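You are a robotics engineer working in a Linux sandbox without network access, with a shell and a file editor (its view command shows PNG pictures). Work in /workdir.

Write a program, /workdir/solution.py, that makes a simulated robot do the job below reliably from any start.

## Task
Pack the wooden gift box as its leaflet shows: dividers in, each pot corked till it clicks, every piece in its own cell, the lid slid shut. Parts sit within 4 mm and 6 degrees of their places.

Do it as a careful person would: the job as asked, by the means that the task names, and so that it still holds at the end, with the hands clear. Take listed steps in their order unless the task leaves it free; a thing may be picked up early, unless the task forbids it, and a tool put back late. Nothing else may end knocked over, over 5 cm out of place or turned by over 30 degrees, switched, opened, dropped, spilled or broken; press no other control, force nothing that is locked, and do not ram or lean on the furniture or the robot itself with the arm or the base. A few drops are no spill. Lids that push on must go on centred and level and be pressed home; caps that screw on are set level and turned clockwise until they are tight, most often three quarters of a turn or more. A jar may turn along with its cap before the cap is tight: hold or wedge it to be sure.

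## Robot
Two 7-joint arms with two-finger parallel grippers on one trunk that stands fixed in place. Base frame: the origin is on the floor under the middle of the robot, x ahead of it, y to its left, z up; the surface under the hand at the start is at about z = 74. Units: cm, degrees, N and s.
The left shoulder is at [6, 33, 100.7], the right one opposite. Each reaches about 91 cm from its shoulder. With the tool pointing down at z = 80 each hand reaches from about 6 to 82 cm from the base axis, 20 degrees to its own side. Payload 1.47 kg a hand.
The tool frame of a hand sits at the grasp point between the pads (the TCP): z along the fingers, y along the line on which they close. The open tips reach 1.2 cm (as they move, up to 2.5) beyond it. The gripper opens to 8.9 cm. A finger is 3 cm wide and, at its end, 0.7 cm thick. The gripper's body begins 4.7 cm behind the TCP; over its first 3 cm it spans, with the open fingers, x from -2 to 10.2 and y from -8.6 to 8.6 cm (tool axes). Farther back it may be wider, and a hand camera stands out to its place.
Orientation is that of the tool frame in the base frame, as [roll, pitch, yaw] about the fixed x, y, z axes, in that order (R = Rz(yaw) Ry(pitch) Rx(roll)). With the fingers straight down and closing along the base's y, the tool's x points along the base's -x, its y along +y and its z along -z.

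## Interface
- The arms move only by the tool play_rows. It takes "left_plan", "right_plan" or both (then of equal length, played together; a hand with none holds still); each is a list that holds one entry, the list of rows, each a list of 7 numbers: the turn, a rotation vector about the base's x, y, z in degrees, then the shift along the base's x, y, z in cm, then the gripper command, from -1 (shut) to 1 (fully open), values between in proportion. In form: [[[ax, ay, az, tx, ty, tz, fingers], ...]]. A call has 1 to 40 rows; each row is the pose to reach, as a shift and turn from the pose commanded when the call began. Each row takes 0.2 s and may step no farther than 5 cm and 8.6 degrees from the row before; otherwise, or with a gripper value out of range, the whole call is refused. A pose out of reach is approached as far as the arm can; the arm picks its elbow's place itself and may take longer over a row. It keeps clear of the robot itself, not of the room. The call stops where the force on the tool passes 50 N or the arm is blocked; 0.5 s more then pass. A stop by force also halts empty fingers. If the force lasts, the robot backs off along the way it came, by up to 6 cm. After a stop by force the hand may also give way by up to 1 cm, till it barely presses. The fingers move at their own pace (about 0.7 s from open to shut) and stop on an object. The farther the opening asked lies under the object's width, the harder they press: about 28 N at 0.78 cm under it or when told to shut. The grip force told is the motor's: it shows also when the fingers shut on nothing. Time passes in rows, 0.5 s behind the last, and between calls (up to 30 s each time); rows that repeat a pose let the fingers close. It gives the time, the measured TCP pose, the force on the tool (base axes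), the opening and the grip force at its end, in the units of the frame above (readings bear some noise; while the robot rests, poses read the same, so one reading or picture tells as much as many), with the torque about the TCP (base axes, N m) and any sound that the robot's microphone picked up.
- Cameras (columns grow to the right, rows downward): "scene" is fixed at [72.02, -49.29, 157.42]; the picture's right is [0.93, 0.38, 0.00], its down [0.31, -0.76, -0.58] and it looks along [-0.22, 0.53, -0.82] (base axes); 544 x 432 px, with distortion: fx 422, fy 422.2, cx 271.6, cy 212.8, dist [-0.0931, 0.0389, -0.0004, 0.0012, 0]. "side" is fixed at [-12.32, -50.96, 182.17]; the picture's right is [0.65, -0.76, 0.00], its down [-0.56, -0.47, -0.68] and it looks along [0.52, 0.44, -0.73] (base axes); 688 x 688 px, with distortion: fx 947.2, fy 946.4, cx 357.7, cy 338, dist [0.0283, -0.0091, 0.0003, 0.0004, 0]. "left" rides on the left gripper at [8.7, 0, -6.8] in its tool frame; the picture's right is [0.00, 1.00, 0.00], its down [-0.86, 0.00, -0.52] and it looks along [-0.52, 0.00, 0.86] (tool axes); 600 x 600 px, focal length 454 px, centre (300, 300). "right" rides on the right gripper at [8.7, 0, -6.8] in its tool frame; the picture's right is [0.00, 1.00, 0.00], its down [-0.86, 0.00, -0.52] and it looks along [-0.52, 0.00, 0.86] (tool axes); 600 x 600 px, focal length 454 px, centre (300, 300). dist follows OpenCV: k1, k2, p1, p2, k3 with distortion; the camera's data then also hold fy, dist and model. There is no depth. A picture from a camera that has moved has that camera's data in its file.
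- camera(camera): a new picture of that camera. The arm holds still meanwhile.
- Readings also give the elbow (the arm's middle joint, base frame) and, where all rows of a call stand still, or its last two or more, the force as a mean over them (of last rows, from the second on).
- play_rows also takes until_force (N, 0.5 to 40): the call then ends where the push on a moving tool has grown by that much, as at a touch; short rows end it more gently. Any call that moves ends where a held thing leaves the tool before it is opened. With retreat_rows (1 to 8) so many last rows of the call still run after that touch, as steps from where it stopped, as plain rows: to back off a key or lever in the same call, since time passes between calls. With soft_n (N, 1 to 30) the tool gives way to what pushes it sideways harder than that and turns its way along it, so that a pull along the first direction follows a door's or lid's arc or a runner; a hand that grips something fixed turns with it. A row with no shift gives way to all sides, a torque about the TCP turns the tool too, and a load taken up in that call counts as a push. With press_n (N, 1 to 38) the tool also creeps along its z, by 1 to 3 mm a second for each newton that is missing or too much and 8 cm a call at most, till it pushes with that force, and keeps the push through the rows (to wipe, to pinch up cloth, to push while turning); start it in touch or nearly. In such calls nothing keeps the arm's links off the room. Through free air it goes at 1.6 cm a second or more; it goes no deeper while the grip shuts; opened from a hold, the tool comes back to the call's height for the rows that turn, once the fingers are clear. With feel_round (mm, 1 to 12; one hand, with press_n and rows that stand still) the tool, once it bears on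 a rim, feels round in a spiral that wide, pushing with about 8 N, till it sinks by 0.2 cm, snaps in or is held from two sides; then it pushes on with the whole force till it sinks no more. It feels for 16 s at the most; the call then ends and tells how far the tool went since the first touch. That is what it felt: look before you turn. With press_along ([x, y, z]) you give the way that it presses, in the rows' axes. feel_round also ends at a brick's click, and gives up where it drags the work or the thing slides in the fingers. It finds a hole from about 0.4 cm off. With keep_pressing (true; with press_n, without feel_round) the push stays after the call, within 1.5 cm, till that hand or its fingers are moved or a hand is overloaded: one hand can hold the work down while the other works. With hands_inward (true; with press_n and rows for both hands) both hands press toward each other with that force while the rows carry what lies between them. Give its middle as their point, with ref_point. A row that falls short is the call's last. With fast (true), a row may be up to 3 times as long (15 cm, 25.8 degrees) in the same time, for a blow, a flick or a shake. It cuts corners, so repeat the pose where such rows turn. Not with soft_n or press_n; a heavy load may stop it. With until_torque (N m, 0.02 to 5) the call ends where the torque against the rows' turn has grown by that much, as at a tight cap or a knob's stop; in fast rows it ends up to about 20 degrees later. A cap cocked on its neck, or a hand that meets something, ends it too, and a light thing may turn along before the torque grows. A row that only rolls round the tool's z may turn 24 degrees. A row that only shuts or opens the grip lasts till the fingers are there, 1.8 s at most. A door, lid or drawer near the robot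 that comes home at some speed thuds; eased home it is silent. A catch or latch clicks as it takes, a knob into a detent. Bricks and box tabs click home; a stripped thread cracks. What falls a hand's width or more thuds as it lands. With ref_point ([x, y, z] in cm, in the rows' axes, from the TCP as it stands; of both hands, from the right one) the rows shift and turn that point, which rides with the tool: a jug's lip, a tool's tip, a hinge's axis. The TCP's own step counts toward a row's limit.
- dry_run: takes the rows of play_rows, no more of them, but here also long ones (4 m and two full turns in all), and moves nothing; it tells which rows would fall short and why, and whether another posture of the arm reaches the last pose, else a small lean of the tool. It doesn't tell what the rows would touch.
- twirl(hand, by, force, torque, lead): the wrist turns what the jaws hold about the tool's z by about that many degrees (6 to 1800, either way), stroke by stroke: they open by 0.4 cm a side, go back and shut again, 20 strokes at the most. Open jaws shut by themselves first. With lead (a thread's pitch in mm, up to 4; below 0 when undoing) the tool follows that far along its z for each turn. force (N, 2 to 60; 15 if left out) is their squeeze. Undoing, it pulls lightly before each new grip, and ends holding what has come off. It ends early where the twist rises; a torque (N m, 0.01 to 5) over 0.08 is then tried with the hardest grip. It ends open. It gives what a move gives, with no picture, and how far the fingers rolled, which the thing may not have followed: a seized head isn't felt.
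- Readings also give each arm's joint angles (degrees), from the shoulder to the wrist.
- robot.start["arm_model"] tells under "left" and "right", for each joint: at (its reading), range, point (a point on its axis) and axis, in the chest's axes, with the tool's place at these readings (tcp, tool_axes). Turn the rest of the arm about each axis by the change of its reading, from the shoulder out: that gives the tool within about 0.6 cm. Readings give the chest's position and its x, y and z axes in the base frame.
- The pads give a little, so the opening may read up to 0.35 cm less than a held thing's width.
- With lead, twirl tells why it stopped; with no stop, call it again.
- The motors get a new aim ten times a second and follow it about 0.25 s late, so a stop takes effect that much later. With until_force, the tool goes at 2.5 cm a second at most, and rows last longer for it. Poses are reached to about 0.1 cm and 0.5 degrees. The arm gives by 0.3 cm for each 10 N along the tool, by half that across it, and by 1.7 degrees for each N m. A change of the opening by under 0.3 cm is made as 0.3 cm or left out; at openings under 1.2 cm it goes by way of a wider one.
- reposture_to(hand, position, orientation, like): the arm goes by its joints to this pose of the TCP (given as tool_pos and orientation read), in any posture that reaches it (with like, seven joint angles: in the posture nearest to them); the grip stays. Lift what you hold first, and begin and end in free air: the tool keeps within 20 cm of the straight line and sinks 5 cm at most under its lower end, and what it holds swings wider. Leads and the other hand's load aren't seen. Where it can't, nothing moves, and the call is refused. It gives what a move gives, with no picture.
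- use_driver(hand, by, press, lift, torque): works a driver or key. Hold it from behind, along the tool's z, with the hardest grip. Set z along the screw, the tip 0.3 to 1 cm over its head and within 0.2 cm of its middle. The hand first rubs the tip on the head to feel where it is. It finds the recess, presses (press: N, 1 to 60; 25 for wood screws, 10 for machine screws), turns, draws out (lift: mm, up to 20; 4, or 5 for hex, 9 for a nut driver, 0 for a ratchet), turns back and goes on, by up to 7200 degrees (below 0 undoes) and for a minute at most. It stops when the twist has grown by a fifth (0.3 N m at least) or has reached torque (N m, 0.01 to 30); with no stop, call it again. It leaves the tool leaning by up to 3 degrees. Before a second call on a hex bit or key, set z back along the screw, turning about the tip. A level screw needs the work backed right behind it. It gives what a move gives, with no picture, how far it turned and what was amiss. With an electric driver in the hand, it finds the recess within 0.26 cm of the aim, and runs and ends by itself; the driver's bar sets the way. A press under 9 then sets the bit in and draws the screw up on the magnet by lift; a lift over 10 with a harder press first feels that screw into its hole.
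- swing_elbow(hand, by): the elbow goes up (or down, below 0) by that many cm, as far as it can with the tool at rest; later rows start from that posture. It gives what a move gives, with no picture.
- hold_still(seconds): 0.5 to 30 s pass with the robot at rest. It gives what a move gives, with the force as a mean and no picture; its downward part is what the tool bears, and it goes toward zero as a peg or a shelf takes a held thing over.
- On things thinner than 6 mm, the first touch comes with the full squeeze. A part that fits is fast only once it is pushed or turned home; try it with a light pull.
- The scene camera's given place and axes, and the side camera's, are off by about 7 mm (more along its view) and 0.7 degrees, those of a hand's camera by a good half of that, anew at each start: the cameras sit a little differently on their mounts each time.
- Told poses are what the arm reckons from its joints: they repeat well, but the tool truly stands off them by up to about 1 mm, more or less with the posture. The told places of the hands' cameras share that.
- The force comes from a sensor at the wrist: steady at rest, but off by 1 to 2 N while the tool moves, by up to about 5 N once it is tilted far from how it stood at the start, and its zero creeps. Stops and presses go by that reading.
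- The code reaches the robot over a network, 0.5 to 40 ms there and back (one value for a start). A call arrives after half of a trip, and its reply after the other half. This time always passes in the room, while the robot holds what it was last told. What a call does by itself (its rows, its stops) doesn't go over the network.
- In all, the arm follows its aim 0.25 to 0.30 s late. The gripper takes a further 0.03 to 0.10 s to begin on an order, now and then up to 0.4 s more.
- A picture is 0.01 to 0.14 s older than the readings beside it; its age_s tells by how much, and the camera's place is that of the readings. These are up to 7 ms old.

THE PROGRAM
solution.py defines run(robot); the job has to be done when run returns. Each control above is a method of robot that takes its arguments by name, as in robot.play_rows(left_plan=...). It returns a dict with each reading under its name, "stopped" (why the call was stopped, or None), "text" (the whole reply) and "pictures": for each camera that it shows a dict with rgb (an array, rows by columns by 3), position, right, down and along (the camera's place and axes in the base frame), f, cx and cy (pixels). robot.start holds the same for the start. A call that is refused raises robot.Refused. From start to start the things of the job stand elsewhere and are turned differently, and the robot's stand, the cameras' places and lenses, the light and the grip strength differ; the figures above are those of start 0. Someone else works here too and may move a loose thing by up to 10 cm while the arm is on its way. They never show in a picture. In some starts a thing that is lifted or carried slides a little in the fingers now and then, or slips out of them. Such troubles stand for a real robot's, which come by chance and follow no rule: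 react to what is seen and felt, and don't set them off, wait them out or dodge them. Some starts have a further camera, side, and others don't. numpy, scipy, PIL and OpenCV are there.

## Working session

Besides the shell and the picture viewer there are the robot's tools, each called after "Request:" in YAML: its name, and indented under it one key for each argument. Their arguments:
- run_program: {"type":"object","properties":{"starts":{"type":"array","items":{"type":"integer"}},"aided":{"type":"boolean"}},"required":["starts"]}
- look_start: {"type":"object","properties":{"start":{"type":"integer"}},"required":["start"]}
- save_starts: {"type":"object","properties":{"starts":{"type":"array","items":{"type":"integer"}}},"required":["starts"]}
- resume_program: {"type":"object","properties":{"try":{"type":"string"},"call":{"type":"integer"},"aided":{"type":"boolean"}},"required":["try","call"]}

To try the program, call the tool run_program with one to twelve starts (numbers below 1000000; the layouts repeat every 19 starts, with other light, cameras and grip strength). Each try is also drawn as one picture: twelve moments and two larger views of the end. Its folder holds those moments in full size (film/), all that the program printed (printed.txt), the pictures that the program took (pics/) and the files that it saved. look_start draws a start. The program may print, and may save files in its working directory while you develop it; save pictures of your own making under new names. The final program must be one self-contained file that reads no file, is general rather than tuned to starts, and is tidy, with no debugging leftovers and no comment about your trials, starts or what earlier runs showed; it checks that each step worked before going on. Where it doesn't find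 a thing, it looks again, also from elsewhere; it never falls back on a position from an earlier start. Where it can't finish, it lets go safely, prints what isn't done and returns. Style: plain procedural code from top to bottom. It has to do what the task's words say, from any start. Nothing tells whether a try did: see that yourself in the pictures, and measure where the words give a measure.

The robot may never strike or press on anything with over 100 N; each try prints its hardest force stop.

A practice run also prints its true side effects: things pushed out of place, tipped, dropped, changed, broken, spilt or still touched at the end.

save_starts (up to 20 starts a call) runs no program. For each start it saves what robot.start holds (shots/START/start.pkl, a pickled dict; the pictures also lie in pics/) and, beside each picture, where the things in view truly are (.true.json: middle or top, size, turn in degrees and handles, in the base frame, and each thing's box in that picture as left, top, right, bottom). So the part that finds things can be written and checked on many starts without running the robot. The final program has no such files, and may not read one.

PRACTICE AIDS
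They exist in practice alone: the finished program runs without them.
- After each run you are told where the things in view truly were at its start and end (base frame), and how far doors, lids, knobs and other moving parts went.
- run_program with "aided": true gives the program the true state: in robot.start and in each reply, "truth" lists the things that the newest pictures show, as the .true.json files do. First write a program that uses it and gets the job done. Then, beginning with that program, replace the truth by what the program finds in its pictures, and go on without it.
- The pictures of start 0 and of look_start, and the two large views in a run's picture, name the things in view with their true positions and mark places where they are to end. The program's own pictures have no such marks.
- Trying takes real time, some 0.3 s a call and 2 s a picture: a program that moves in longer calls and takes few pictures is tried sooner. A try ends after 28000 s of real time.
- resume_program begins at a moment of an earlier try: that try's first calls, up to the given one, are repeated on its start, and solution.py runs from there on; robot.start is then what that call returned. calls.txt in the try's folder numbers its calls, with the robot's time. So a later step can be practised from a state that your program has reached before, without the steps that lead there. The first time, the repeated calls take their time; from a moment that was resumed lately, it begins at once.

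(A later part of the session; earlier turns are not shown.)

```bash
cd /workdir && cat src/e_world.py
```

```text
# ---------------------------------------------------------------- looking at the table

def snap(hand):
    return STATE['robot'].camera(camera=hand)['pictures'][hand], tool_pose(hand), width_of(hand)


def view_of(hand, shot, margin=4):
    """The view in a shot, with the fingers and what they hold blanked out."""
    view, load = make_view(*shot, STATE['lens'][hand]), STATE['held'].get(hand)
    blank_fingers(view, margin)
    if load and load['name'] == 'lid':
        pose = view['tool'] @ inverse(load['grip'])
        for xs, ys in (((-8.4, -7.5), (-5.5, 5.5)), ((5.9, 8.4), (-5.5, 5.5)),
                       ((-8.4, 8.4), (4.5, 5.5)), ((-8.4, 8.4), (-5.5, -4.5))):
            blank(view, apply(pose, block(xs, ys, (-0.6, 0.35))), 3)
        blank(view, apply(pose, SHAPES['lid']['parts'][1][0]))
    elif load:
        blank_shape(view, SHAPES[load['shape']], view['tool'] @ inverse(load['grip']), 10)
    return view


def look(hand):
    return view_of(hand, snap(hand))


def tour(hand, poses):
    """A shot from each of these high poses."""
    park(other(hand))
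    shots = []
    for pose in poses:
        with contextlib.suppress(Trouble):
            swing_to(hand, pose)
        if hand in free_hands():
            STATE['opening'][hand] = OPEN
        play(hand, [tool_pose(hand)])
        shots.append(snap(hand))
    return shots


def overview_poses(hand, shift):
    """Poses at which the camera looks straight down on this hand's half of the table."""
    places = np.array([(41, 32), (61, 31), (61, 7), (41, 8)]) + shift
    return [pointing_down((x, y * SIDE[hand], TABLE + 33), 180, -31) for x, y in places]


def poses_round(hand, point, height=21):
    """Poses that show a point from four sides, as near to it as the arm reaches."""
    away = from_shoulder(hand, point)
    place = point[:2] - away / np.linalg.norm(away) * max(2, np.linalg.norm(away) - 63)
    return [pointing_down((*place, TABLE + height), heading(away) + roll) for roll in (30, 110, 190, 280)]


def views_from(hand, poses):
    return [view_of(hand, shot) for shot in tour(hand, poses)]


def overview(shift=(0, 0)):
    return [view for hand in SIDE for view in views_from(hand, overview_poses(hand, shift))]


def calibrate_cameras():
    """Find the box, and from four sides of it the true mounts of both cameras. Returns all views taken."""
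    for shift in ((0, 0), (3, -4), (-5, 5)):
        shots = {}
        for hand in SIDE:
            shots[hand] = tour(hand, overview_poses(hand, shift))
            STATE['lens'][hand] = {'mount': np.eye(4), 'table': table_colour([shot[0] for shot in shots[hand]])}
        found = find([view_of(hand, shot, 25) for hand in SIDE for shot in shots[hand]], 'box')
        shares = []
        for hand in ('right', 'left') if found else ():
            box = found[0][0]
            shots[hand] += tour(hand, poses_round(hand, box[:3, 3]))
            views = [view_of(hand, shot, 25) for shot in shots[hand]]
            views = best_views(views[:4], SHAPES['box'], box, 2) + views[4:]
            mount, box, met = max((calibrate(views, box @ frame(yaw=flip)) for flip in (0, 180)), key=lambda c: c[2])
            STATE['lens'][hand]['mount'] = mount
            shares.append(met)
        if shares and min(shares) > 0.5:
            STATE['calibrated'] = True
            return [view_of(hand, shot) for hand in SIDE for shot in shots[hand]]
    raise Trouble('the box was not seen well enough to set up the cameras')


def put(name, shape, pose):
    STATE['things'][name] = {'shape': shape, 'pose': pose}


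def known(name):
    if name not in STATE['things']:
        raise Trouble(f'the {name} was not found')
    return STATE['things'][name]


def pose_of(name):
    return known(name)['pose']


def shape_of(name):
    return SHAPES[known(name)['shape']]


def kind_of(name):
    return known(name)['shape'].split()[-1]


def stands_round(name):
    """Whether the thing is round and stands on one of its ends, so that its turn does not matter."""
    return STATE['things'][name]['shape'] in ROUND and abs(pose_of(name)[2, 2]) > 0.999


def doubt(name, why):
    """Forget the place of a thing, so that it is looked for closely. Returns the trouble to raise."""
    if name != 'box':
        STATE['last'][name] = STATE['things'].pop(name)['pose'][:3, 3]
    return Trouble(why)


def solids(name):
    """The convex bodies of a thing; those of the box are its floor, its walls and what is packed in it."""
    bodies = BOX_WALLS + STATE['contents'] if name == 'box' else [points for points, _ in shape_of(name)['parts']]
    return [apply(pose_of(name), points) for points in bodies]


def within(name, point):
    low, high = bounds(shape_of(name))
    return (abs(apply(inverse(pose_of(name)), point) - (low + high) / 2) < (high - low) / 2 + 0.01).all()


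def wanted():
    """The names and shapes of all that should lie about: what is neither packed nor held nor set in a pot."""
    shapes = {'box': 'box', 'stand': 'rack', **{name: name.split()[-2] for name in DIVIDERS}, 'lid': 'lid',
              **{name: name.replace(' pot', ' corked') if name in STATE['corked'] else name for name in CELLS},
              **{f'cork {k + 1}': 'cork' for k in range(len(POTS))}}
    gone = [*STATE['packed'], *STATE['corked'].values(), *(load['name'] for load in STATE['held'].values())]
    return {name: shape for name, shape in shapes.items() if name not in gone}


def missing():
    return [name for name in wanted() if name not in STATE['things']]


def copies(views):
    return [{**view, 'tint': view['tint'].copy()} for view in views]


def note_best(name, found):
    """Note the first of these fits that is good and does not lie within another thing."""
    for pose, score in found:
        if score > 0.45 and not any(within(thing, pose[:3, 3] + 0.2 * UP) for thing in STATE['things']):
            return put(name, wanted()[name], pose)


def note_large_things(views, former):
    """Note the box, the lid, and the rack, which is fixed and at first holds the dividers."""
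    if 'box' in missing():
        note_best('box', find(views, 'box', 3, [former['box']['pose']] if 'box' in former else []))
    if missing() == ['lid'] and all(name in STATE['packed'] for name in CELLS):
        pose, score = lid_in_grooves(views)
        if score > 0.4:
            put('lid', 'lid', pose)
    for view in views if 'box' in STATE['things'] else ():
        blank_shape(view, SHAPES['box'], pose_of('box'), 3)
    if 'stand' in missing():
        note_best('stand', find(views, 'rack', 8))
        for name, y in SLOTS.items() if 'stand' in STATE['things'] else ():
            put('stand', 'stand', pose_of('stand'))
            put(name, wanted()[name], pose_of('stand') @ frame((0, y, 0.4)))
    if 'lid' in missing():
        note_best('lid', find(views, 'lid'))


def lid_in_grooves(views):
    """The best fit of the lid anywhere along the grooves."""
    box, shape = pose_of('box'), SHAPES['lid']
    near, along = best_views(views, shape, box), np.r_[0, 0, 0, box[:3, 0]][None]
    return max((fit(near, shape, box @ frame((x, 0, BOX_SILL)), along) for x in np.arange(0.5, LID_OUT, 1.5)),
               key=lambda found: found[1])


def note_round_things(views, former):
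    """Note the round things: at first wherever they stand, later only those that are still where they were."""
    fits = {}
    for name in [name for name in missing() if wanted()[name] in ROUND]:
        shape = wanted()[name]
        if not former:
            fits[shape] = fits.get(shape) or find(views, shape, 12 if shape == 'cork' else 3)
            note_best(name, fits[shape])
        elif name in former:
            near = best_views(views, SHAPES[shape], former[name]['pose'])
            note_best(name, [judge(near, SHAPES[shape], former[name]['pose'], on_table(0.5))])
            STATE['last'][name] = former[name]['pose'][:3, 3]


def past_others(views, point, own=None):
    """The views with all that stands in front of the point blanked out, but for the thing that is looked at."""
    views = copies(views)
    for view, name in itertools.product(views, STATE['things']):
        for points in solids(name) if name != own else ():
            blank_front(view, points, point)
    return views


def nearest_hand(point):
    return min(free_hands() or SIDE, key=lambda hand: np.linalg.norm(from_shoulder(hand, point)))


def look_closely(point):
    """Views of a place from four sides."""
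    hand = nearest_hand(point)
    return past_others(views_from(hand, poses_round(hand, point, HIGH - TABLE)), point)


def without_known(views, *shown):
    """The views with all known things blanked out, but for the named ones."""
    views = copies(views)
    for view, name in itertools.product(views, STATE['things']):
        if name not in shown:
            blank_shape(view, shape_of(name), pose_of(name))
    return views


def note_tumbled(name, point):
    """Look closely for a round thing that lies anyhow near the point. Returns whether it is there."""
    shape = SHAPES[wanted()[name]]
    pose, score = fit_tumbled(look_closely(point), shape, point, axis_turns())
    others = [points.mean(axis=0) for thing in STATE['things'] for points in solids(thing)]
    if score > 0.48 and all(np.linalg.norm(apply(pose, middle_of(shape)) - place) > 1.2 for place in others):
        put(name, wanted()[name], settled(shape, pose))
    return name in STATE['things']


def note_in_box(name):
    """Look for a round thing in the box. A glossy pot mirrors the wood there, so in a cell its edges have to do."""
    shape, box = SHAPES[wanted()[name]], pose_of('box')
    views = views_from(nearest_hand(box[:3, 3]), poses_round(nearest_hand(box[:3, 3]), box[:3, 3]))
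    cells = [box @ frame((*CELLS[piece], BOX_FLOOR)) for piece in CELLS if piece not in STATE['packed']]
    fits = [fit(past_others(views, cell[:3, 3] + 3 * UP), shape, cell, on_table(0.4)) for cell in cells]
    pose, score = max(fits, key=lambda found: found[1], default=(None, 0))
    points = blobs(without_known(views, 'box'), shape['parts'][0][1], 12)
    points = [point for point in points if distance(frame(point), box) < 13 and not any(
        np.linalg.norm(apply(box, (*CELLS[piece], 0))[:2] - point[:2]) < 1.5 and point[2] < TABLE + 6
        for piece in CELLS if piece in STATE['packed'])]
    if any(note_tumbled(name, point) for point in points[:2]):
        return True
    if score > 0.27:
        put(name, wanted()[name], pose)
    return name in STATE['things']


def seek_round(views, name):
    """Try the places where the colour of a round thing shows, and the box; first those near where it was lost."""
    colour, lost_at = SHAPES[wanted()[name]]['parts'][0][1], STATE['last'].get(name)
    open_pots = [thing for thing in STATE['things'] if colour == 'cork' and kind_of(thing) == 'pot']
    places = [(point, False) for point in blobs(without_known(views, *open_pots), colour, 4)]
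    places += [(pose_of('box')[:3, 3], True)] if 'box' in STATE['things'] else []
    if lost_at is not None:
        places.sort(key=lambda place: np.linalg.norm((place[0] - lost_at)[:2]))
    for point, boxed in places:
        if note_in_box(name) if boxed else note_tumbled(name, point):
            return


def note_divider(views, name, pose):
    """Note a divider that was measured as a flat plate: by its notches which way round it is, and if it stands."""
    kind = wanted()[name]
    ways = [pose @ frame((0, 0, 0.15)) @ turn @ frame((0, 0, -0.15)) for turn in (frame(), frame(roll=180))]
    pose = max(ways, key=lambda way: notch_contrast(views, kind, way @ LAID))
    if tilt(pose @ LAID) < 20:
        put(name, kind, levelled(kind, pose @ LAID))
    else:
        pose = pose if pose[2, 2] > 0 else pose @ frame((0, 0, 0.3), pitch=180)
        put(name, kind + ' flat', levelled(kind + ' flat', pose))


def rough_poses(views, name, shape, count):
    """Where the lid or a divider may lie, at any height, and where a divider may stand on its edge."""
    standing = candidates(without_known(views), wanted()[name], count) if name in DIVIDERS else []
    return raised_candidates(without_known(views, 'box', 'stand'), shape, count) + [
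        pose for pose, merit in standing if merit > 0.45]


def fits_near(views, name, shape, point):
    """Fits of a divider or the lid to what shows near the point; it may lie on other things or lean on them."""
    if name == 'lid':
        slopes = lattice((0, 180), (0, -17, 17, -34, 34), (0, -22, 22, -44, 44))
    else:
        slopes = lattice([0], (0, -14, 14, -30, 30, -48, 48), range(0, 180, 20))
        views = copies(views)
        for view, points in itertools.product(views, STATE['contents']):
            blank(view, apply(pose_of('box'), points), 2)
    roughs = [pose for pose in rough_poses(views, name, shape, 8) if distance(pose, frame(point)) < 11][:3]
    if name in SLOTS and 'stand' in STATE['things'] and distance(pose_of('stand'), frame(point)) < 9:
        roughs.append(pose_of('stand') @ frame((0, SLOTS[name], 2)))
    return [fit_tumbled(views, SHAPES[shape], apply(rough, middle_of(SHAPES[shape])),
                        [frame(yaw=heading(rough[:3, 0])) @ frame((0, 0, 0), *slope) for slope in slopes])
            for rough in roughs]


def seek_flat(views, name, least):
    """Look closely for a divider or the lid where its colour shows and at the box and the rack, nearest first."""
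    shape, found = 'lid' if name == 'lid' else wanted()[name] + ' flat', []
    places = [pose[:3, 3] for pose in rough_poses(views, name, shape, 4)]
    places += [pose_of(thing)[:3, 3] + 3 * UP for thing in STATE['things'] if thing in ('box', 'stand')]
    ranges = [np.linalg.norm((place - STATE['last'].get(name, place))[:2]) for place in places]
    for k in np.argsort(ranges, kind='stable'):
        if ranges[k] < 35 and all(score < 0.64 for _, score, _ in found):
            near = look_closely(places[k])
            found += [(pose, score, near) for pose, score in fits_near(near, name, shape, places[k])]
    pose, score, near = max(found, key=lambda entry: entry[1], default=(None, 0, None))
    if score > least and name == 'lid':
        put(name, shape, levelled(shape, pose))
    elif score > least:
        note_divider(near, name, pose)


def note_clutter(views):
    """A height map of all else: what is not bare table counts as 5 cm high, and what stands at its back slopes up.

    Patches that lie wholly beside known things are their shadows. Before the table's edge there is room for the
    hands, but none to put things.
    """
    bare, seen = from_above(views, 'table', 0)
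    apart = cv2.dilate(footprints(STATE['things']), disc(9)) == 0
    clutter = (bare <= 0.3 * seen) & ((seen > 0) | apart)
    clutter = cv2.morphologyEx(clutter.astype(np.uint8), cv2.MORPH_OPEN, disc(1))
    clutter = ndimage.binary_propagation((clutter > 0) & apart, mask=clutter > 0).astype(np.uint8)
    behind = clutter[::-1].cumsum(axis=0)[::-1] / np.arange(len(clutter), 0, -1)[:, None]
    back = ((behind > 0.9) & (clutter > 0) & (seen > 0)).astype(np.uint8)
    back = cv2.morphologyEx(back, cv2.MORPH_OPEN, np.ones((3, 20), np.uint8))
    slope = cv2.dilate(np.minimum(1.4 * CELL * back.cumsum(axis=0), 27), np.ones((1, 5), np.uint8))
    STATE['clutter'] = np.maximum(5.0 * clutter, slope).astype(np.float32)
    STATE['clutter'][:np.argmax((clutter == 0).mean(axis=1) > 0.4) + 1] = 0.01


def survey():
    """Note where everything is; where something is missing, look from close by and from other places as well."""
    views, former = overview() if STATE['calibrated'] else calibrate_cameras(), STATE['things']
    STATE['things'] = {name: former[name] for name in ('stand', *DIVIDERS) if name in former}
    for shift in ((4, -8), (-7, 8), None):
        rest = copies(views)
        note_large_things(rest, former)
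        note_round_things(rest, former)
        for name in missing() if former or shift is None else ():
            if wanted()[name] in ROUND:
                seek_round(views, name)
            elif name not in ('box', 'stand'):
                seek_flat(views, name, 0.52 if shift else 0.42)
        if not missing() or shift is None:
            break
        views += overview(shift)
    note_clutter(without_known(views))


# ---------------------------------------------------------------- free room

# Pairs of a margin to the sides, in cells of the grid, and one to the top.
MARGINS = ((0, 0.1), (1, 0.25), (2, 0.5), (3, 0.9), (5, 1.4))


def footprint(points):
    """The height of the convex body round these points, on the grid."""
    layer = np.zeros(GRID.shape[:2], np.float32)
    corners = ((points[:, :2] - GRID[0, 0])[:, ::-1] / CELL * 16).round().astype(np.int32)
    return cv2.fillConvexPoly(layer, cv2.convexHull(corners), float(points[:, 2].max() - TABLE), shift=4)


def footprints(names):
    """A height map of these things."""
    layers = [footprint(points) for name in names for points in solids(name)]
    return np.max([np.zeros(GRID.shape[:2], np.float32), *layers], axis=0)


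def obstacles(*without):
    """Height maps of all but the named things, grown sideways and upwards by each of the margins."""
    tops = np.maximum(STATE['clutter'], footprints(name for name in STATE['things'] if name not in without))
    grown = [cv2.dilate(tops, disc(cells)) for cells, _ in MARGINS]
    return np.array([layer + over * (layer > 0) for layer, (_, over) in zip(grown, MARGINS)])


def values_at(maps, points):
    i, j = np.clip(((points[:, :2] - GRID[0, 0]) / CELL).round().astype(int), 0, np.array(GRID.shape[:2]) - 1).T
    return maps[..., i, j]


def overlap(maps, points):
    """For each margin, how far each point lies under the map."""
    return values_at(maps, points) - (points[:, 2] - TABLE)


def room(maps, points):
    """How clear the points are: above 0 they touch nothing, and each further 1 is a wider margin kept."""
    hit = (overlap(maps, points) > 0).mean(axis=1)
    return (hit == 0).sum() - hit.mean()


def hand_points(opening):
    """Points on the lower and outer sides of the gripper and its camera, in the tool's axes."""
    rungs = ((0, 0), (0.7, 0), (1.4, 0.75), (1.9, 3.2), (3.0, 4.6), (4.2, 6.0))
    fingers = [(x, side * (opening / 2 + out), tip(opening) - back)
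               for x in (-1.5, 0, 1.5) for side in (1, -1) for out, back in rungs]
    return np.vstack([fingers, lattice(np.linspace(-2, 10.2, 10), np.linspace(-5, 5, 9), [-4.7]),
                      lattice(np.linspace(-4, 11.5, 7), np.linspace(-5.5, 5.5, 5), [-7.7, -11, -14]),
                      lattice((-4.5, 0, 4.5), (-4.5, 0, 4.5), (-17, -20, -23, -26))])


def body_points(shape):
    low, high = bounds(shape)
    return lattice(*(np.linspace(low[k], high[k], int((high[k] - low[k]) / 1.2) + 2) for k in (0, 1)),
                   (low[2], high[2]))


def free_places(shape, pose, blocked, margin):
    """Poses on the table at which the shape is clear of the blocked cells by the margin, nearest to the pose first."""
    corners, turn, places = body_points(SHAPES[shape]), heading(pose[:3, 0]), []
    size = int((np.hypot(corners[:, 0], corners[:, 1]).max() + margin) / CELL) + 2
    for yaw in [turn] if shape in ROUND else range(0, 360, 15):
        shadow = np.zeros((2 * size + 1, 2 * size + 1), np.uint8)
        outline = (apply(frame(yaw=yaw), corners)[:, 1::-1] / CELL + size).round().astype(np.int32)
        cv2.fillConvexPoly(shadow, cv2.convexHull(outline), 1)
        shadow = cv2.dilate(shadow, disc(round(margin / CELL))).astype(np.float32)
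        for x, y in GRID[::4, ::4][cv2.filter2D(blocked.astype(np.float32), -1, shadow)[::4, ::4] < 0.5]:
            places.append((np.hypot(x - pose[0, 3], y - pose[1, 3]) + abs(wrap(yaw - turn)) / 12, x, y, yaw))
    return (frame((x, y, TABLE), yaw) for _, x, y, yaw in sorted(places))
```

```bash
cd /workdir && cat src/f_hand.py
```

```text
# ---------------------------------------------------------------- taking, carrying and setting down

# Room that is left under a load, as it may have slid down in the fingers.
SLIDE = 2.2


def grips(name, leans=(0,)):
    """The ways to hold a thing: tool poses in its own axes, each with the width between the fingers."""
    kind = name if name == 'lid' else kind_of(name)
    tips, width = GRIPS[kind]
    places = {'long': [(0, 0)], 'short': [(0, 0)], 'lid': [(HANDLE, 0)], 'box': [(0, 5.6), (0, -5.6)]}
    if kind == 'flat':
        half, leans = bounds(shape_of(name))[1][0], (0,)
        places[kind] = [(end * (half - inset), 0) for end in (1, -1) for inset in (2.4, 0.8)]
    yaws = (90, 270) if kind == 'lid' else (0, 180) if kind in places else range(0, 360, 10)
    ways = [(place, yaw, width) for place in places.get(kind, [(0, 0)]) for yaw in yaws]
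    if kind == 'lid' and len(leans) > 1:
        ways += [((HANDLE, 0), yaw, 5.0) for yaw in (0, 180)]
    found = []
    for (place, yaw, width), lean in itertools.product(ways, leans):
        lowest = tips if not lean else max(0.3, tips - 0.7) + 1.45 * np.sin(np.radians(abs(lean)))
        found.append((pointing_down((*place, lowest), yaw, lean) @ frame((0, 0, -tip(width))), width))
    return found


def turn_grips(name):
    """The ways to hold a round thing from any side, as it lies: the pads reach its axis but stay within its outline."""
    found = []
    for (width, low, high), yaw, lean in itertools.product(BANDS[kind_of(name)], range(0, 360, 15), range(-165, 181, 15)):
        sin, cos = abs(np.sin(np.radians(lean))), abs(np.cos(np.radians(lean)))
        if low if abs(lean) <= 90 else high:
            depth = np.sign(lean) * min(0.8 * sin, width / 2 - 0.25 - 1.45 * cos)
            height = low + 1.45 * sin if abs(lean) <= 90 else high - 1.45 * sin
            grip = frame(yaw=yaw) @ pointing_down((depth, 0, height), 0, lean) @ frame((0, 0, -tip(width)))
            found.append((grip, width))
    return [(grip, width) for grip, width in found if is_level(pose_of(name) @ grip)]


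def is_level(tool):
    """Whether the hand comes from above and its fingers close about level."""
    return tilt(tool) > 114 and abs(tool[2, 1]) < 0.3


def is_in_box(tool):
    return 'box' in STATE['things'] and within('box', tool[:3, 3] + 2.3 * tool[:3, 2])


def opening_for(width, tool):
    return width and min(OPEN, width + (1.3 if width < 1.7 else 0.9 if is_in_box(tool) else 1.1 if width == DIVIDER_HEIGHT else 2.0))


def clearance(hand, tool, width, maps):
    """The room that the opened hand has at this pose; below 0 it touches something or is out of reach."""
    points = hand_points(opening_for(width, tool))
    closing = lattice((-1.5, 0, 1.5), (-width / 2 - 0.1, width / 2 + 0.1), [tip(width)])
    return room(maps, apply(tool, np.vstack([points, closing]))) if reaches(hand, tool) else -np.inf


def rank(hand, tool, width, maps):
    """How good it is to bring the opened hand to this pose: its room, less for a lean or a strained arm."""
    clear = clearance(hand, tool, width, maps)
    ease = min(abs(wrap(wrist_roll(hand, tool))), 100) / 300 + min(slack(hand, tool), 8) / 24
    return clear / (1 + (180 - tilt(tool)) / 25) + 0.1 * ease if clear > 0 else clear


def best_grip(hand, name, ways=None):
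    """The best of the ways to hold the thing where it is, as (rank, tool pose in its axes, width)."""
    maps = obstacles(name)
    ranked = [(rank(hand, pose_of(name) @ grip, width, maps), grip, width)
              for grip, width in (grips(name) if ways is None else ways)]
    return max(ranked, key=lambda entry: entry[0], default=(-np.inf, None, None))


def travel(hand, target):
    """Up as far as the way needs, across, and down to the target."""
    start, load = tool_pose(hand), STATE['held'].get(hand)
    if not load and (distance(start, target) > 12 or len(line(hand, start, target)) > 8):
        swing_to(hand, raised(target, HIGH))
        return go(hand, target)
    points = hand_points(width_of(hand))
    if load:
        points = np.vstack([points, apply(inverse(load['grip']), body_points(SHAPES[load['shape']])) + (0, 0, 1.2)])
    maps, plans = np.maximum(obstacles()[3:4], 1.0), []
    middle = (start[:3, 3] + target[:3, 3]) / 2
    for pull in (0, 8, 16):
        inward = from_shoulder(hand, middle) * pull / np.linalg.norm(from_shoulder(hand, middle))
        turns = [shifted(pose, (*(middle[:2] - inward - pose[:2, 3]), 0)) for pose in (start, target) if pull]
        stops = [start, *turns, target]
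        way = [pose for a, b in zip(stops, stops[1:]) for pose in line(hand, a, b, 1.0)]
        height = max(pose[2, 3] + max(0, overlap(maps, apply(pose, points)).max()) for pose in [start] + way)
        if all(slack(hand, raised(pose, height)) > -1.2 for pose in way):
            plans.append((height + pull / 4, height, stops))
    if not plans:
        raise Trouble(f'there is no free way for the {hand} hand')
    _, height, stops = min(plans, key=lambda plan: plan[0])
    stops = [start] + [raised(pose, height) for pose in stops]
    way = [pose for a, b in zip(stops, stops[1:]) for pose in line(hand, a, b, 2.0 if load else 4.0)]
    if play(hand, way + way[-1:]):
        raise Trouble(f'the {hand} hand was stopped on its way')
    go(hand, target)


def check_place(views, name, span=1.2, least=0.42):
    """Note the pose that a thing has in these views. Returns by how much that has changed."""
    old = pose_of(name)
    views = views if name == 'box' or old[2, 3] > TABLE + 6 else past_others(views, solids(name)[0].mean(axis=0), name)
    pose, score = fit(views, shape_of(name), old, on_table(span, 0 if stands_round(name) else 3 * span))
    if score < least:
        raise doubt(name, f'the {name} is not where it was')
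    STATE['things'][name]['pose'] = pose
    step = step_between(old, pose)
    return np.linalg.norm(step[3:]) + abs(step[2]) / 8


def hover_over(hand, name, pose_for, least=0.42):
    """Go to the pose that belongs to the thing's pose, and follow the thing until it is seen to stay put."""
    for _ in range(5):
        travel(hand, pose_for(pose_of(name)))
        if check_place([look(hand)], name, least=least) < 0.35:
            return go(hand, pose_for(pose_of(name)))
    raise doubt(name, f'the {name} does not stay put')


def look_aslant(hand, name, hover):
    """A divider is edge-on to the camera of the hand that takes it, so it is measured with the hand turned."""
    views = []
    for pose in (pose_of(name) @ hover @ frame((0, 0, -3), turn) for turn in (45, -45)):
        if reaches(hand, pose):
            travel(hand, raised(pose, TABLE + 13))
            views.append(look(hand))
    check_place(views, name, 0.6, 0.3)
    travel(hand, pose_of(name) @ hover)


def reach_for(hand, name, grip, width):
    """Look at the thing and bring the open fingers round it."""
    tool, top = pose_of(name) @ grip, heights(shape_of(name), pose_of(name))[1]
    in_box = name not in ('box', 'lid') and is_in_box(tool)
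    top = max(top, BOX_TOP - 1.5) if in_box else top
    clear = TABLE + top + (3.0 if name in ('lid', 'box') else 2.2) - apply(tool, (0, 0, tip(width)))[2]
    hover = grip @ frame((0, 0, clear / tool[2, 2]))
    rise(hand, TABLE + top + 4)
    set_fingers(hand, opening_for(width, tool))
    if in_box or tilt(pose_of(name)) > 0.1:
        travel(hand, pose_of(name) @ hover)
    elif kind_of(name) in LENGTH:
        look_aslant(hand, name, hover)
    else:
        hover_over(hand, name, lambda pose: pose @ hover)
    if feel(hand, pose_of(name) @ grip, stride=0.5) > (0.85 if in_box else 0.4):
        raise doubt(name, f'the fingers met something on the way down to the {name}')
    if kind_of(name) == 'flat':
        feel(hand, tool_pose(hand) @ frame((0, 0, 0.6)), 4, 0.2)
        go(hand, tool_pose(hand) @ frame((0, 0, -0.17)))
    if stands_round(name) and tilt(pose_of(name)) < 0.1 and not in_box and check_place([look(hand)], name, 0.8, 0.3) > 0.5:
        raise doubt(name, f'the {name} is not between the fingers')


def take(hand, name, grip, width):
    """Grip the thing in the given way, and note how it sits in the hand."""
    park(other(hand))
    reach_for(hand, name, grip, width)
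    set_fingers(hand, 0)
    if abs(width_of(hand) - width) > min(0.3, width / 2):
        raise doubt(name, f'the fingers did not close on the {name}')
    seat, planned = inverse(tool_pose(hand)) @ pose_of(name), inverse(grip)
    seat[1, 3] = planned[1, 3]
    if not stands_round(name):
        seat[:3, :3] = planned[:3, :3]
    STATE['held'][hand] = {'name': name, 'shape': STATE['things'].pop(name)['shape'], 'grip': inverse(seat),
                           'width': width_of(hand)}


def holding_at(hand, pose):
    """The tool pose that puts the held thing at this pose."""
    return pose @ STATE['held'][hand]['grip']


def load_pose(hand):
    return tool_pose(hand) @ inverse(STATE['held'][hand]['grip'])


def reseat(hand, rest):
    """Touch the held thing down on a level rest. If it has slid in the fingers, grip it anew as it stands there."""
    load, target = STATE['held'][hand], holding_at(hand, rest)
    for _ in range(4):
        early = feel(hand, shifted(target, -0.5 * UP), 10, 0.2) - 0.5
        if not -0.3 < early < SLIDE:
            break
        if early < 0.17:
            return rise(hand, target[2, 3] + 1.2, 0.6)
        set_fingers(hand, max(1.3, load['width'] + 0.8))
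        go(hand, target, 0.4)
        set_fingers(hand, 0)
        rise(hand, target[2, 3] + SLIDE, 0.6)
    raise Trouble(f"the {load['name']} does not sit right in the fingers")


def let_go(hand, by=1.6):
    """Open the fingers by so much and draw them straight back."""
    pose, place, load = tool_pose(hand), load_pose(hand), STATE['held'].pop(hand)
    put(load['name'], load['shape'], place)
    set_fingers(hand, min(OPEN, load['width'] + by))
    play(hand, line(hand, pose, pose @ frame((0, 0, -5.5)), 1.5))


def set_down(hand, pose):
    """Carry the held thing to this pose on the table and leave it there."""
    name = STATE['held'][hand]['name']
    travel(hand, holding_at(hand, shifted(pose, SLIDE * UP)))
    if feel(hand, holding_at(hand, shifted(pose, -0.3 * UP)), 5, 0.2) > SLIDE:
        raise Trouble(f'the {name} met something before it reached the table')
    let_go(hand)
    STATE['things'][name]['pose'] = pose


def set_aside(hand):
    """Put what the hand holds on the nearest free place."""
    load, maps = STATE['held'][hand], obstacles()
    near = load_pose(hand)
    near[:2, 3] = 50, 12 * SIDE[hand]
    park(other(hand))
    for pose in free_places(load['shape'], near, maps[0] > 0, 2.0):
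        if reaches(hand, holding_at(hand, pose), 3) and rank(hand, holding_at(hand, pose), load['width'], maps) > 3:
            return set_down(hand, pose)
    raise Trouble(f"there is no free place for the {load['name']}")


def shift_thing(name, suits, reserved=False):
    """Move a thing, with whichever hand reaches it, to the nearest free place that suits."""
    maps, source = obstacles(name), pose_of(name)
    ways = [(rank(hand, source @ grip, width, maps), hand, grip, width)
            for hand in free_hands() for grip, width in grips(name, (0, -18, -32))]
    ways = sorted((way for way in ways if way[0] > -np.inf), key=lambda way: -way[0])
    ways = [way for way in ways if way[0] > min(ways[0][0] - 1, 1)]
    for pose in free_places(STATE['things'][name]['shape'], source, (maps[0] > 0) | reserved, 2.0) if ways else ():
        if suits(pose, maps):
            for _, hand, grip, width in ways:
                if rank(hand, pose @ grip, width, maps) > 1:
                    take(hand, name, grip, width)
                    return set_down(hand, pose)
    raise Trouble(f'there is no way to move the {name} to a better place')


def within_grasp(hands, ways):
    """A test for places at which one of the hands can take a thing easily in one of the ways."""
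    return lambda pose, maps: any(reaches(hand, pose @ grip, 3) and rank(hand, pose @ grip, width, maps) > 2
                                  for hand in hands for grip, width in ways[::1 + len(ways) // 10])


def bring_near(name, hand, ways=None):
    """See to it that this hand can take the thing in one of the ways. Returns the best way."""
    ways = grips(name) if ways is None else ways
    if best_grip(hand, name, ways)[0] == -np.inf:
        shift_thing(name, within_grasp([hand], ways))
    return best_grip(hand, name, ways)[1:]


def loose_things(*without):
    """The cells of each thing that could be moved out of the way."""
    return {name: footprints([name]) > 0 for name in STATE['things']
            if name not in ('box', 'stand', *DIVIDERS, *without)}


def ways_out(name, ways):
    """Shifts that take a thing past all that is fixed to where it can be gripped, the best first.

    Each comes with the cells that it needs and the loose things there.
    """
    loose, outline = loose_things(name), apply(pose_of(name), body_points(shape_of(name))) + 0.2 * UP
    maps, found = obstacles(name, *loose), []
    space = ndimage.distance_transform_edt(maps[0] < max(0, heights(shape_of(name), pose_of(name))[0]) + 0.3) * CELL
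    for length, yaw in itertools.product((3, 5, 8, 12, 16, 21), range(0, 360, 15)):
        shift = apply(frame(yaw=yaw), (length, 0, 0))
        hits = [(overlap(maps[0], outline + shift * part / 8) > 0).sum() for part in range(9)]
        if max(hits) <= hits[0] + 1:
            tools = [(shifted(pose_of(name) @ grip, shift), width) for grip, width in ways[::1 + len(ways) // 20]]
            clear, tool, width = max(((clearance(hand, *way, maps), *way) for hand in SIDE for way in tools),
                                     key=lambda entry: entry[0])
            fingers = apply(tool, hand_points(width + 2)[:36]) if clear > 0 else outline
            cells = (footprint(np.vstack([outline, outline + shift])) > 0) | (footprint(fingers) > 0)
            cells = cv2.dilate(cells.astype(np.uint8), disc(1)) > 0
            names = [thing for thing in loose if (cells & loose[thing]).any()]
            merit = 4 * (clear > 1) + values_at(space, outline + shift).clip(0, 7).mean() / 2 - len(names) - length / 10
            found.append((merit, shift, cells, names))
    return [way[1:] for way in sorted(found, key=lambda way: -way[0])]


def draw_clear(name, ways):
    """Bear on a thing that the fingers cannot get round, and draw it clear. Returns the trouble to raise."""
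    ends = [0] if known(name)['shape'] in ROUND else np.linspace(-1, 1, 5) * (bounds(shape_of(name))[1][0] - 1.5)
    touches = [(hand, pointing_down(spot, yaw, lean) @ frame((-lean / 18, 0, -tip(0))))
               for spot in apply(pose_of(name), middle_of(shape_of(name)) + lattice(ends, [0], [0]))
               for hand in free_hands() for yaw in range(0, 360, 15) for lean in (0, -20)]
    for shift, cells, names in ways_out(name, ways)[:30]:
        maps = obstacles(name, *names)
        ranked = [(min(rank(hand, shifted(tool, shift * part / 4), 0, maps) for part in range(5)), hand, tool)
                  for hand, tool in touches if clearance(hand, tool, 0, maps) > 0]
        ranked = [(min(merit, 3) - 2 * tool[2, 3] - 20 * tool[2, 2], hand, tool)
                  for merit, hand, tool in ranked if merit > 0]
        if ranked:
            _, hand, tool = max(ranked, key=lambda entry: entry[0])
            for thing in names:
                shift_thing(thing, within_grasp(SIDE, grips(thing)), cells)
            park(other(hand))
            set_fingers(hand, 0)
            travel(hand, shifted(tool, 4 * UP))
            feel(hand, shifted(tool, -0.5 * UP), 4, 0.3)
            start = tool_pose(hand)
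            play(hand, [start] * 4 + line(hand, start, shifted(start, shift), 1.1), press_n=7, press_along=[0, 0, -1])
            STATE['things'][name]['pose'] = shifted(pose_of(name), shift)
            return doubt(name, f'the {name} had to be drawn clear')
    return doubt(name, f'the fingers cannot get at the {name}')


def resting_pose(name, hand, grip, width, slope):
    """A free place at which this hand can leave a round thing on its foot (slope 0), side (90) or head, or None."""
    shape = known(name)['shape']
    spin = (90 if slope == 90 and grip[2, 0] < 0 else 270) - heading(grip[:3, 1])
    rest = frame(pitch=slope) @ frame(-middle_of(SHAPES[shape]), spin)
    rest = shifted(rest, -(heights(SHAPES[shape], rest)[0] + TABLE) * UP)
    if not is_level(rest @ grip) or apply(rest @ grip, hand_points(width))[:, 2].min() < 0.1:
        return None
    maps, near = obstacles(name), (pose_of(name) + frame((46, 20 * SIDE[hand], TABLE))) / 2
    next_grip = [pointing_down((reach, 0, 3.1), 180, 30) for reach in (0.5, 3.5) if slope]
    places = list(free_places(shape, near, maps[0] > 0, 2.5))[:400]
    for least, place, turn in itertools.product((3, 1), places, (0, 35, -35, 70, -70)):
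        place = frame(place[:3, 3], heading(from_shoulder(hand, place[:3, 3])) + turn)
        tools = [place @ tool for tool in (rest @ grip, *next_grip)]
        if all(reaches(hand, tool, 3) and clearance(hand, tool, width, maps) > least for tool in tools):
            return place @ rest


def plan_turn(name):
    """The hand, grip, width and resting pose that bring a fallen round thing nearest to its foot, or None."""
    maps, least = obstacles(name), -0.3 if is_in_box(pose_of(name) @ pointing_down((0, 0, 2), 0)) else -0.06
    ways = [(clearance(hand, pose_of(name) @ grip, width, maps), hand, grip, width)
            for hand in free_hands() for grip, width in turn_grips(name)]
    by_lean = {(hand, width, *grip[2, :3].round(2)): (clear, hand, grip, width)
               for clear, hand, grip, width in sorted(ways, key=lambda way: way[0]) if clear > least}
    ways = [(*way, slope) for way in by_lean.values() for slope in (0, 90, 180)]
    for _, hand, grip, width, slope in sorted(ways, key=lambda way: way[4] / 60 - min(way[0], 3) - way[0] / 9):
        pose = resting_pose(name, hand, grip, width, slope)
        if pose is not None:
            return hand, grip, width, pose


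def stand_up(name):
    """Bring a round thing that has fallen over back onto its foot, in stages where the hand cannot lean enough."""
    for _ in range(5):
        if tilt(pose_of(name)) < 1:
            return
        plan = plan_turn(name)
        if not plan:
            raise draw_clear(name, turn_grips(name))
        hand, grip, width, pose = plan
        take(hand, name, grip, width)
        set_down(hand, pose)
        point = apply(pose, middle_of(shape_of(name)))
        trouble = doubt(name, f'the {name} is not where it was put')
        if not note_tumbled(name, point):
            raise trouble
    raise Trouble(f'the {name} could not be stood up')


def hand_over(giver):
    """Pass a divider, held by its edges, to the other hand, which takes it by its faces. Both hands lean outwards."""
    taker, load = other(giver), STATE['held'][giver]
    kind, by_edges = load['shape'].split()[0], inverse(LAID) @ load['grip']
    middle = frame((44, 0, HIGH), roll=-45 * SIDE[taker]) @ frame((0, 0, -DIVIDER_HEIGHT / 2))
    pose = min((middle, middle @ frame(yaw=180)), key=lambda pose: (pose @ by_edges)[2, 2])
    tips, width = GRIPS[kind]
    place = (-2.1 * np.sign(by_edges[0, 3]) * (kind == 'short'), 0, tips + tip(width))
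    by_faces = max((pointing_down(place, yaw) for yaw in (0, 180)), key=lambda grip: (pose @ grip)[0, 0])
    swing_to(giver, pose @ by_edges)
    go(giver, pose @ by_edges)
    set_fingers(taker, width + 2.0)
    swing_to(taker, pose @ by_faces @ frame((0, 0, -8)))
    go(taker, tool_pose(giver) @ inverse(by_edges) @ by_faces)
    set_fingers(taker, 0)
    if abs(width_of(taker) - width) > width / 2:
        raise Trouble(f"the {taker} hand did not get hold of the {load['name']}")
    let_go(giver)
    del STATE['things'][load['name']]
    STATE['held'][taker] = {**load, 'shape': kind, 'grip': by_faces, 'width': width_of(taker)}
    park(giver)
    swing_to(taker, pointing_down((44, 8 * SIDE[taker], HIGH + 3), 180))
```

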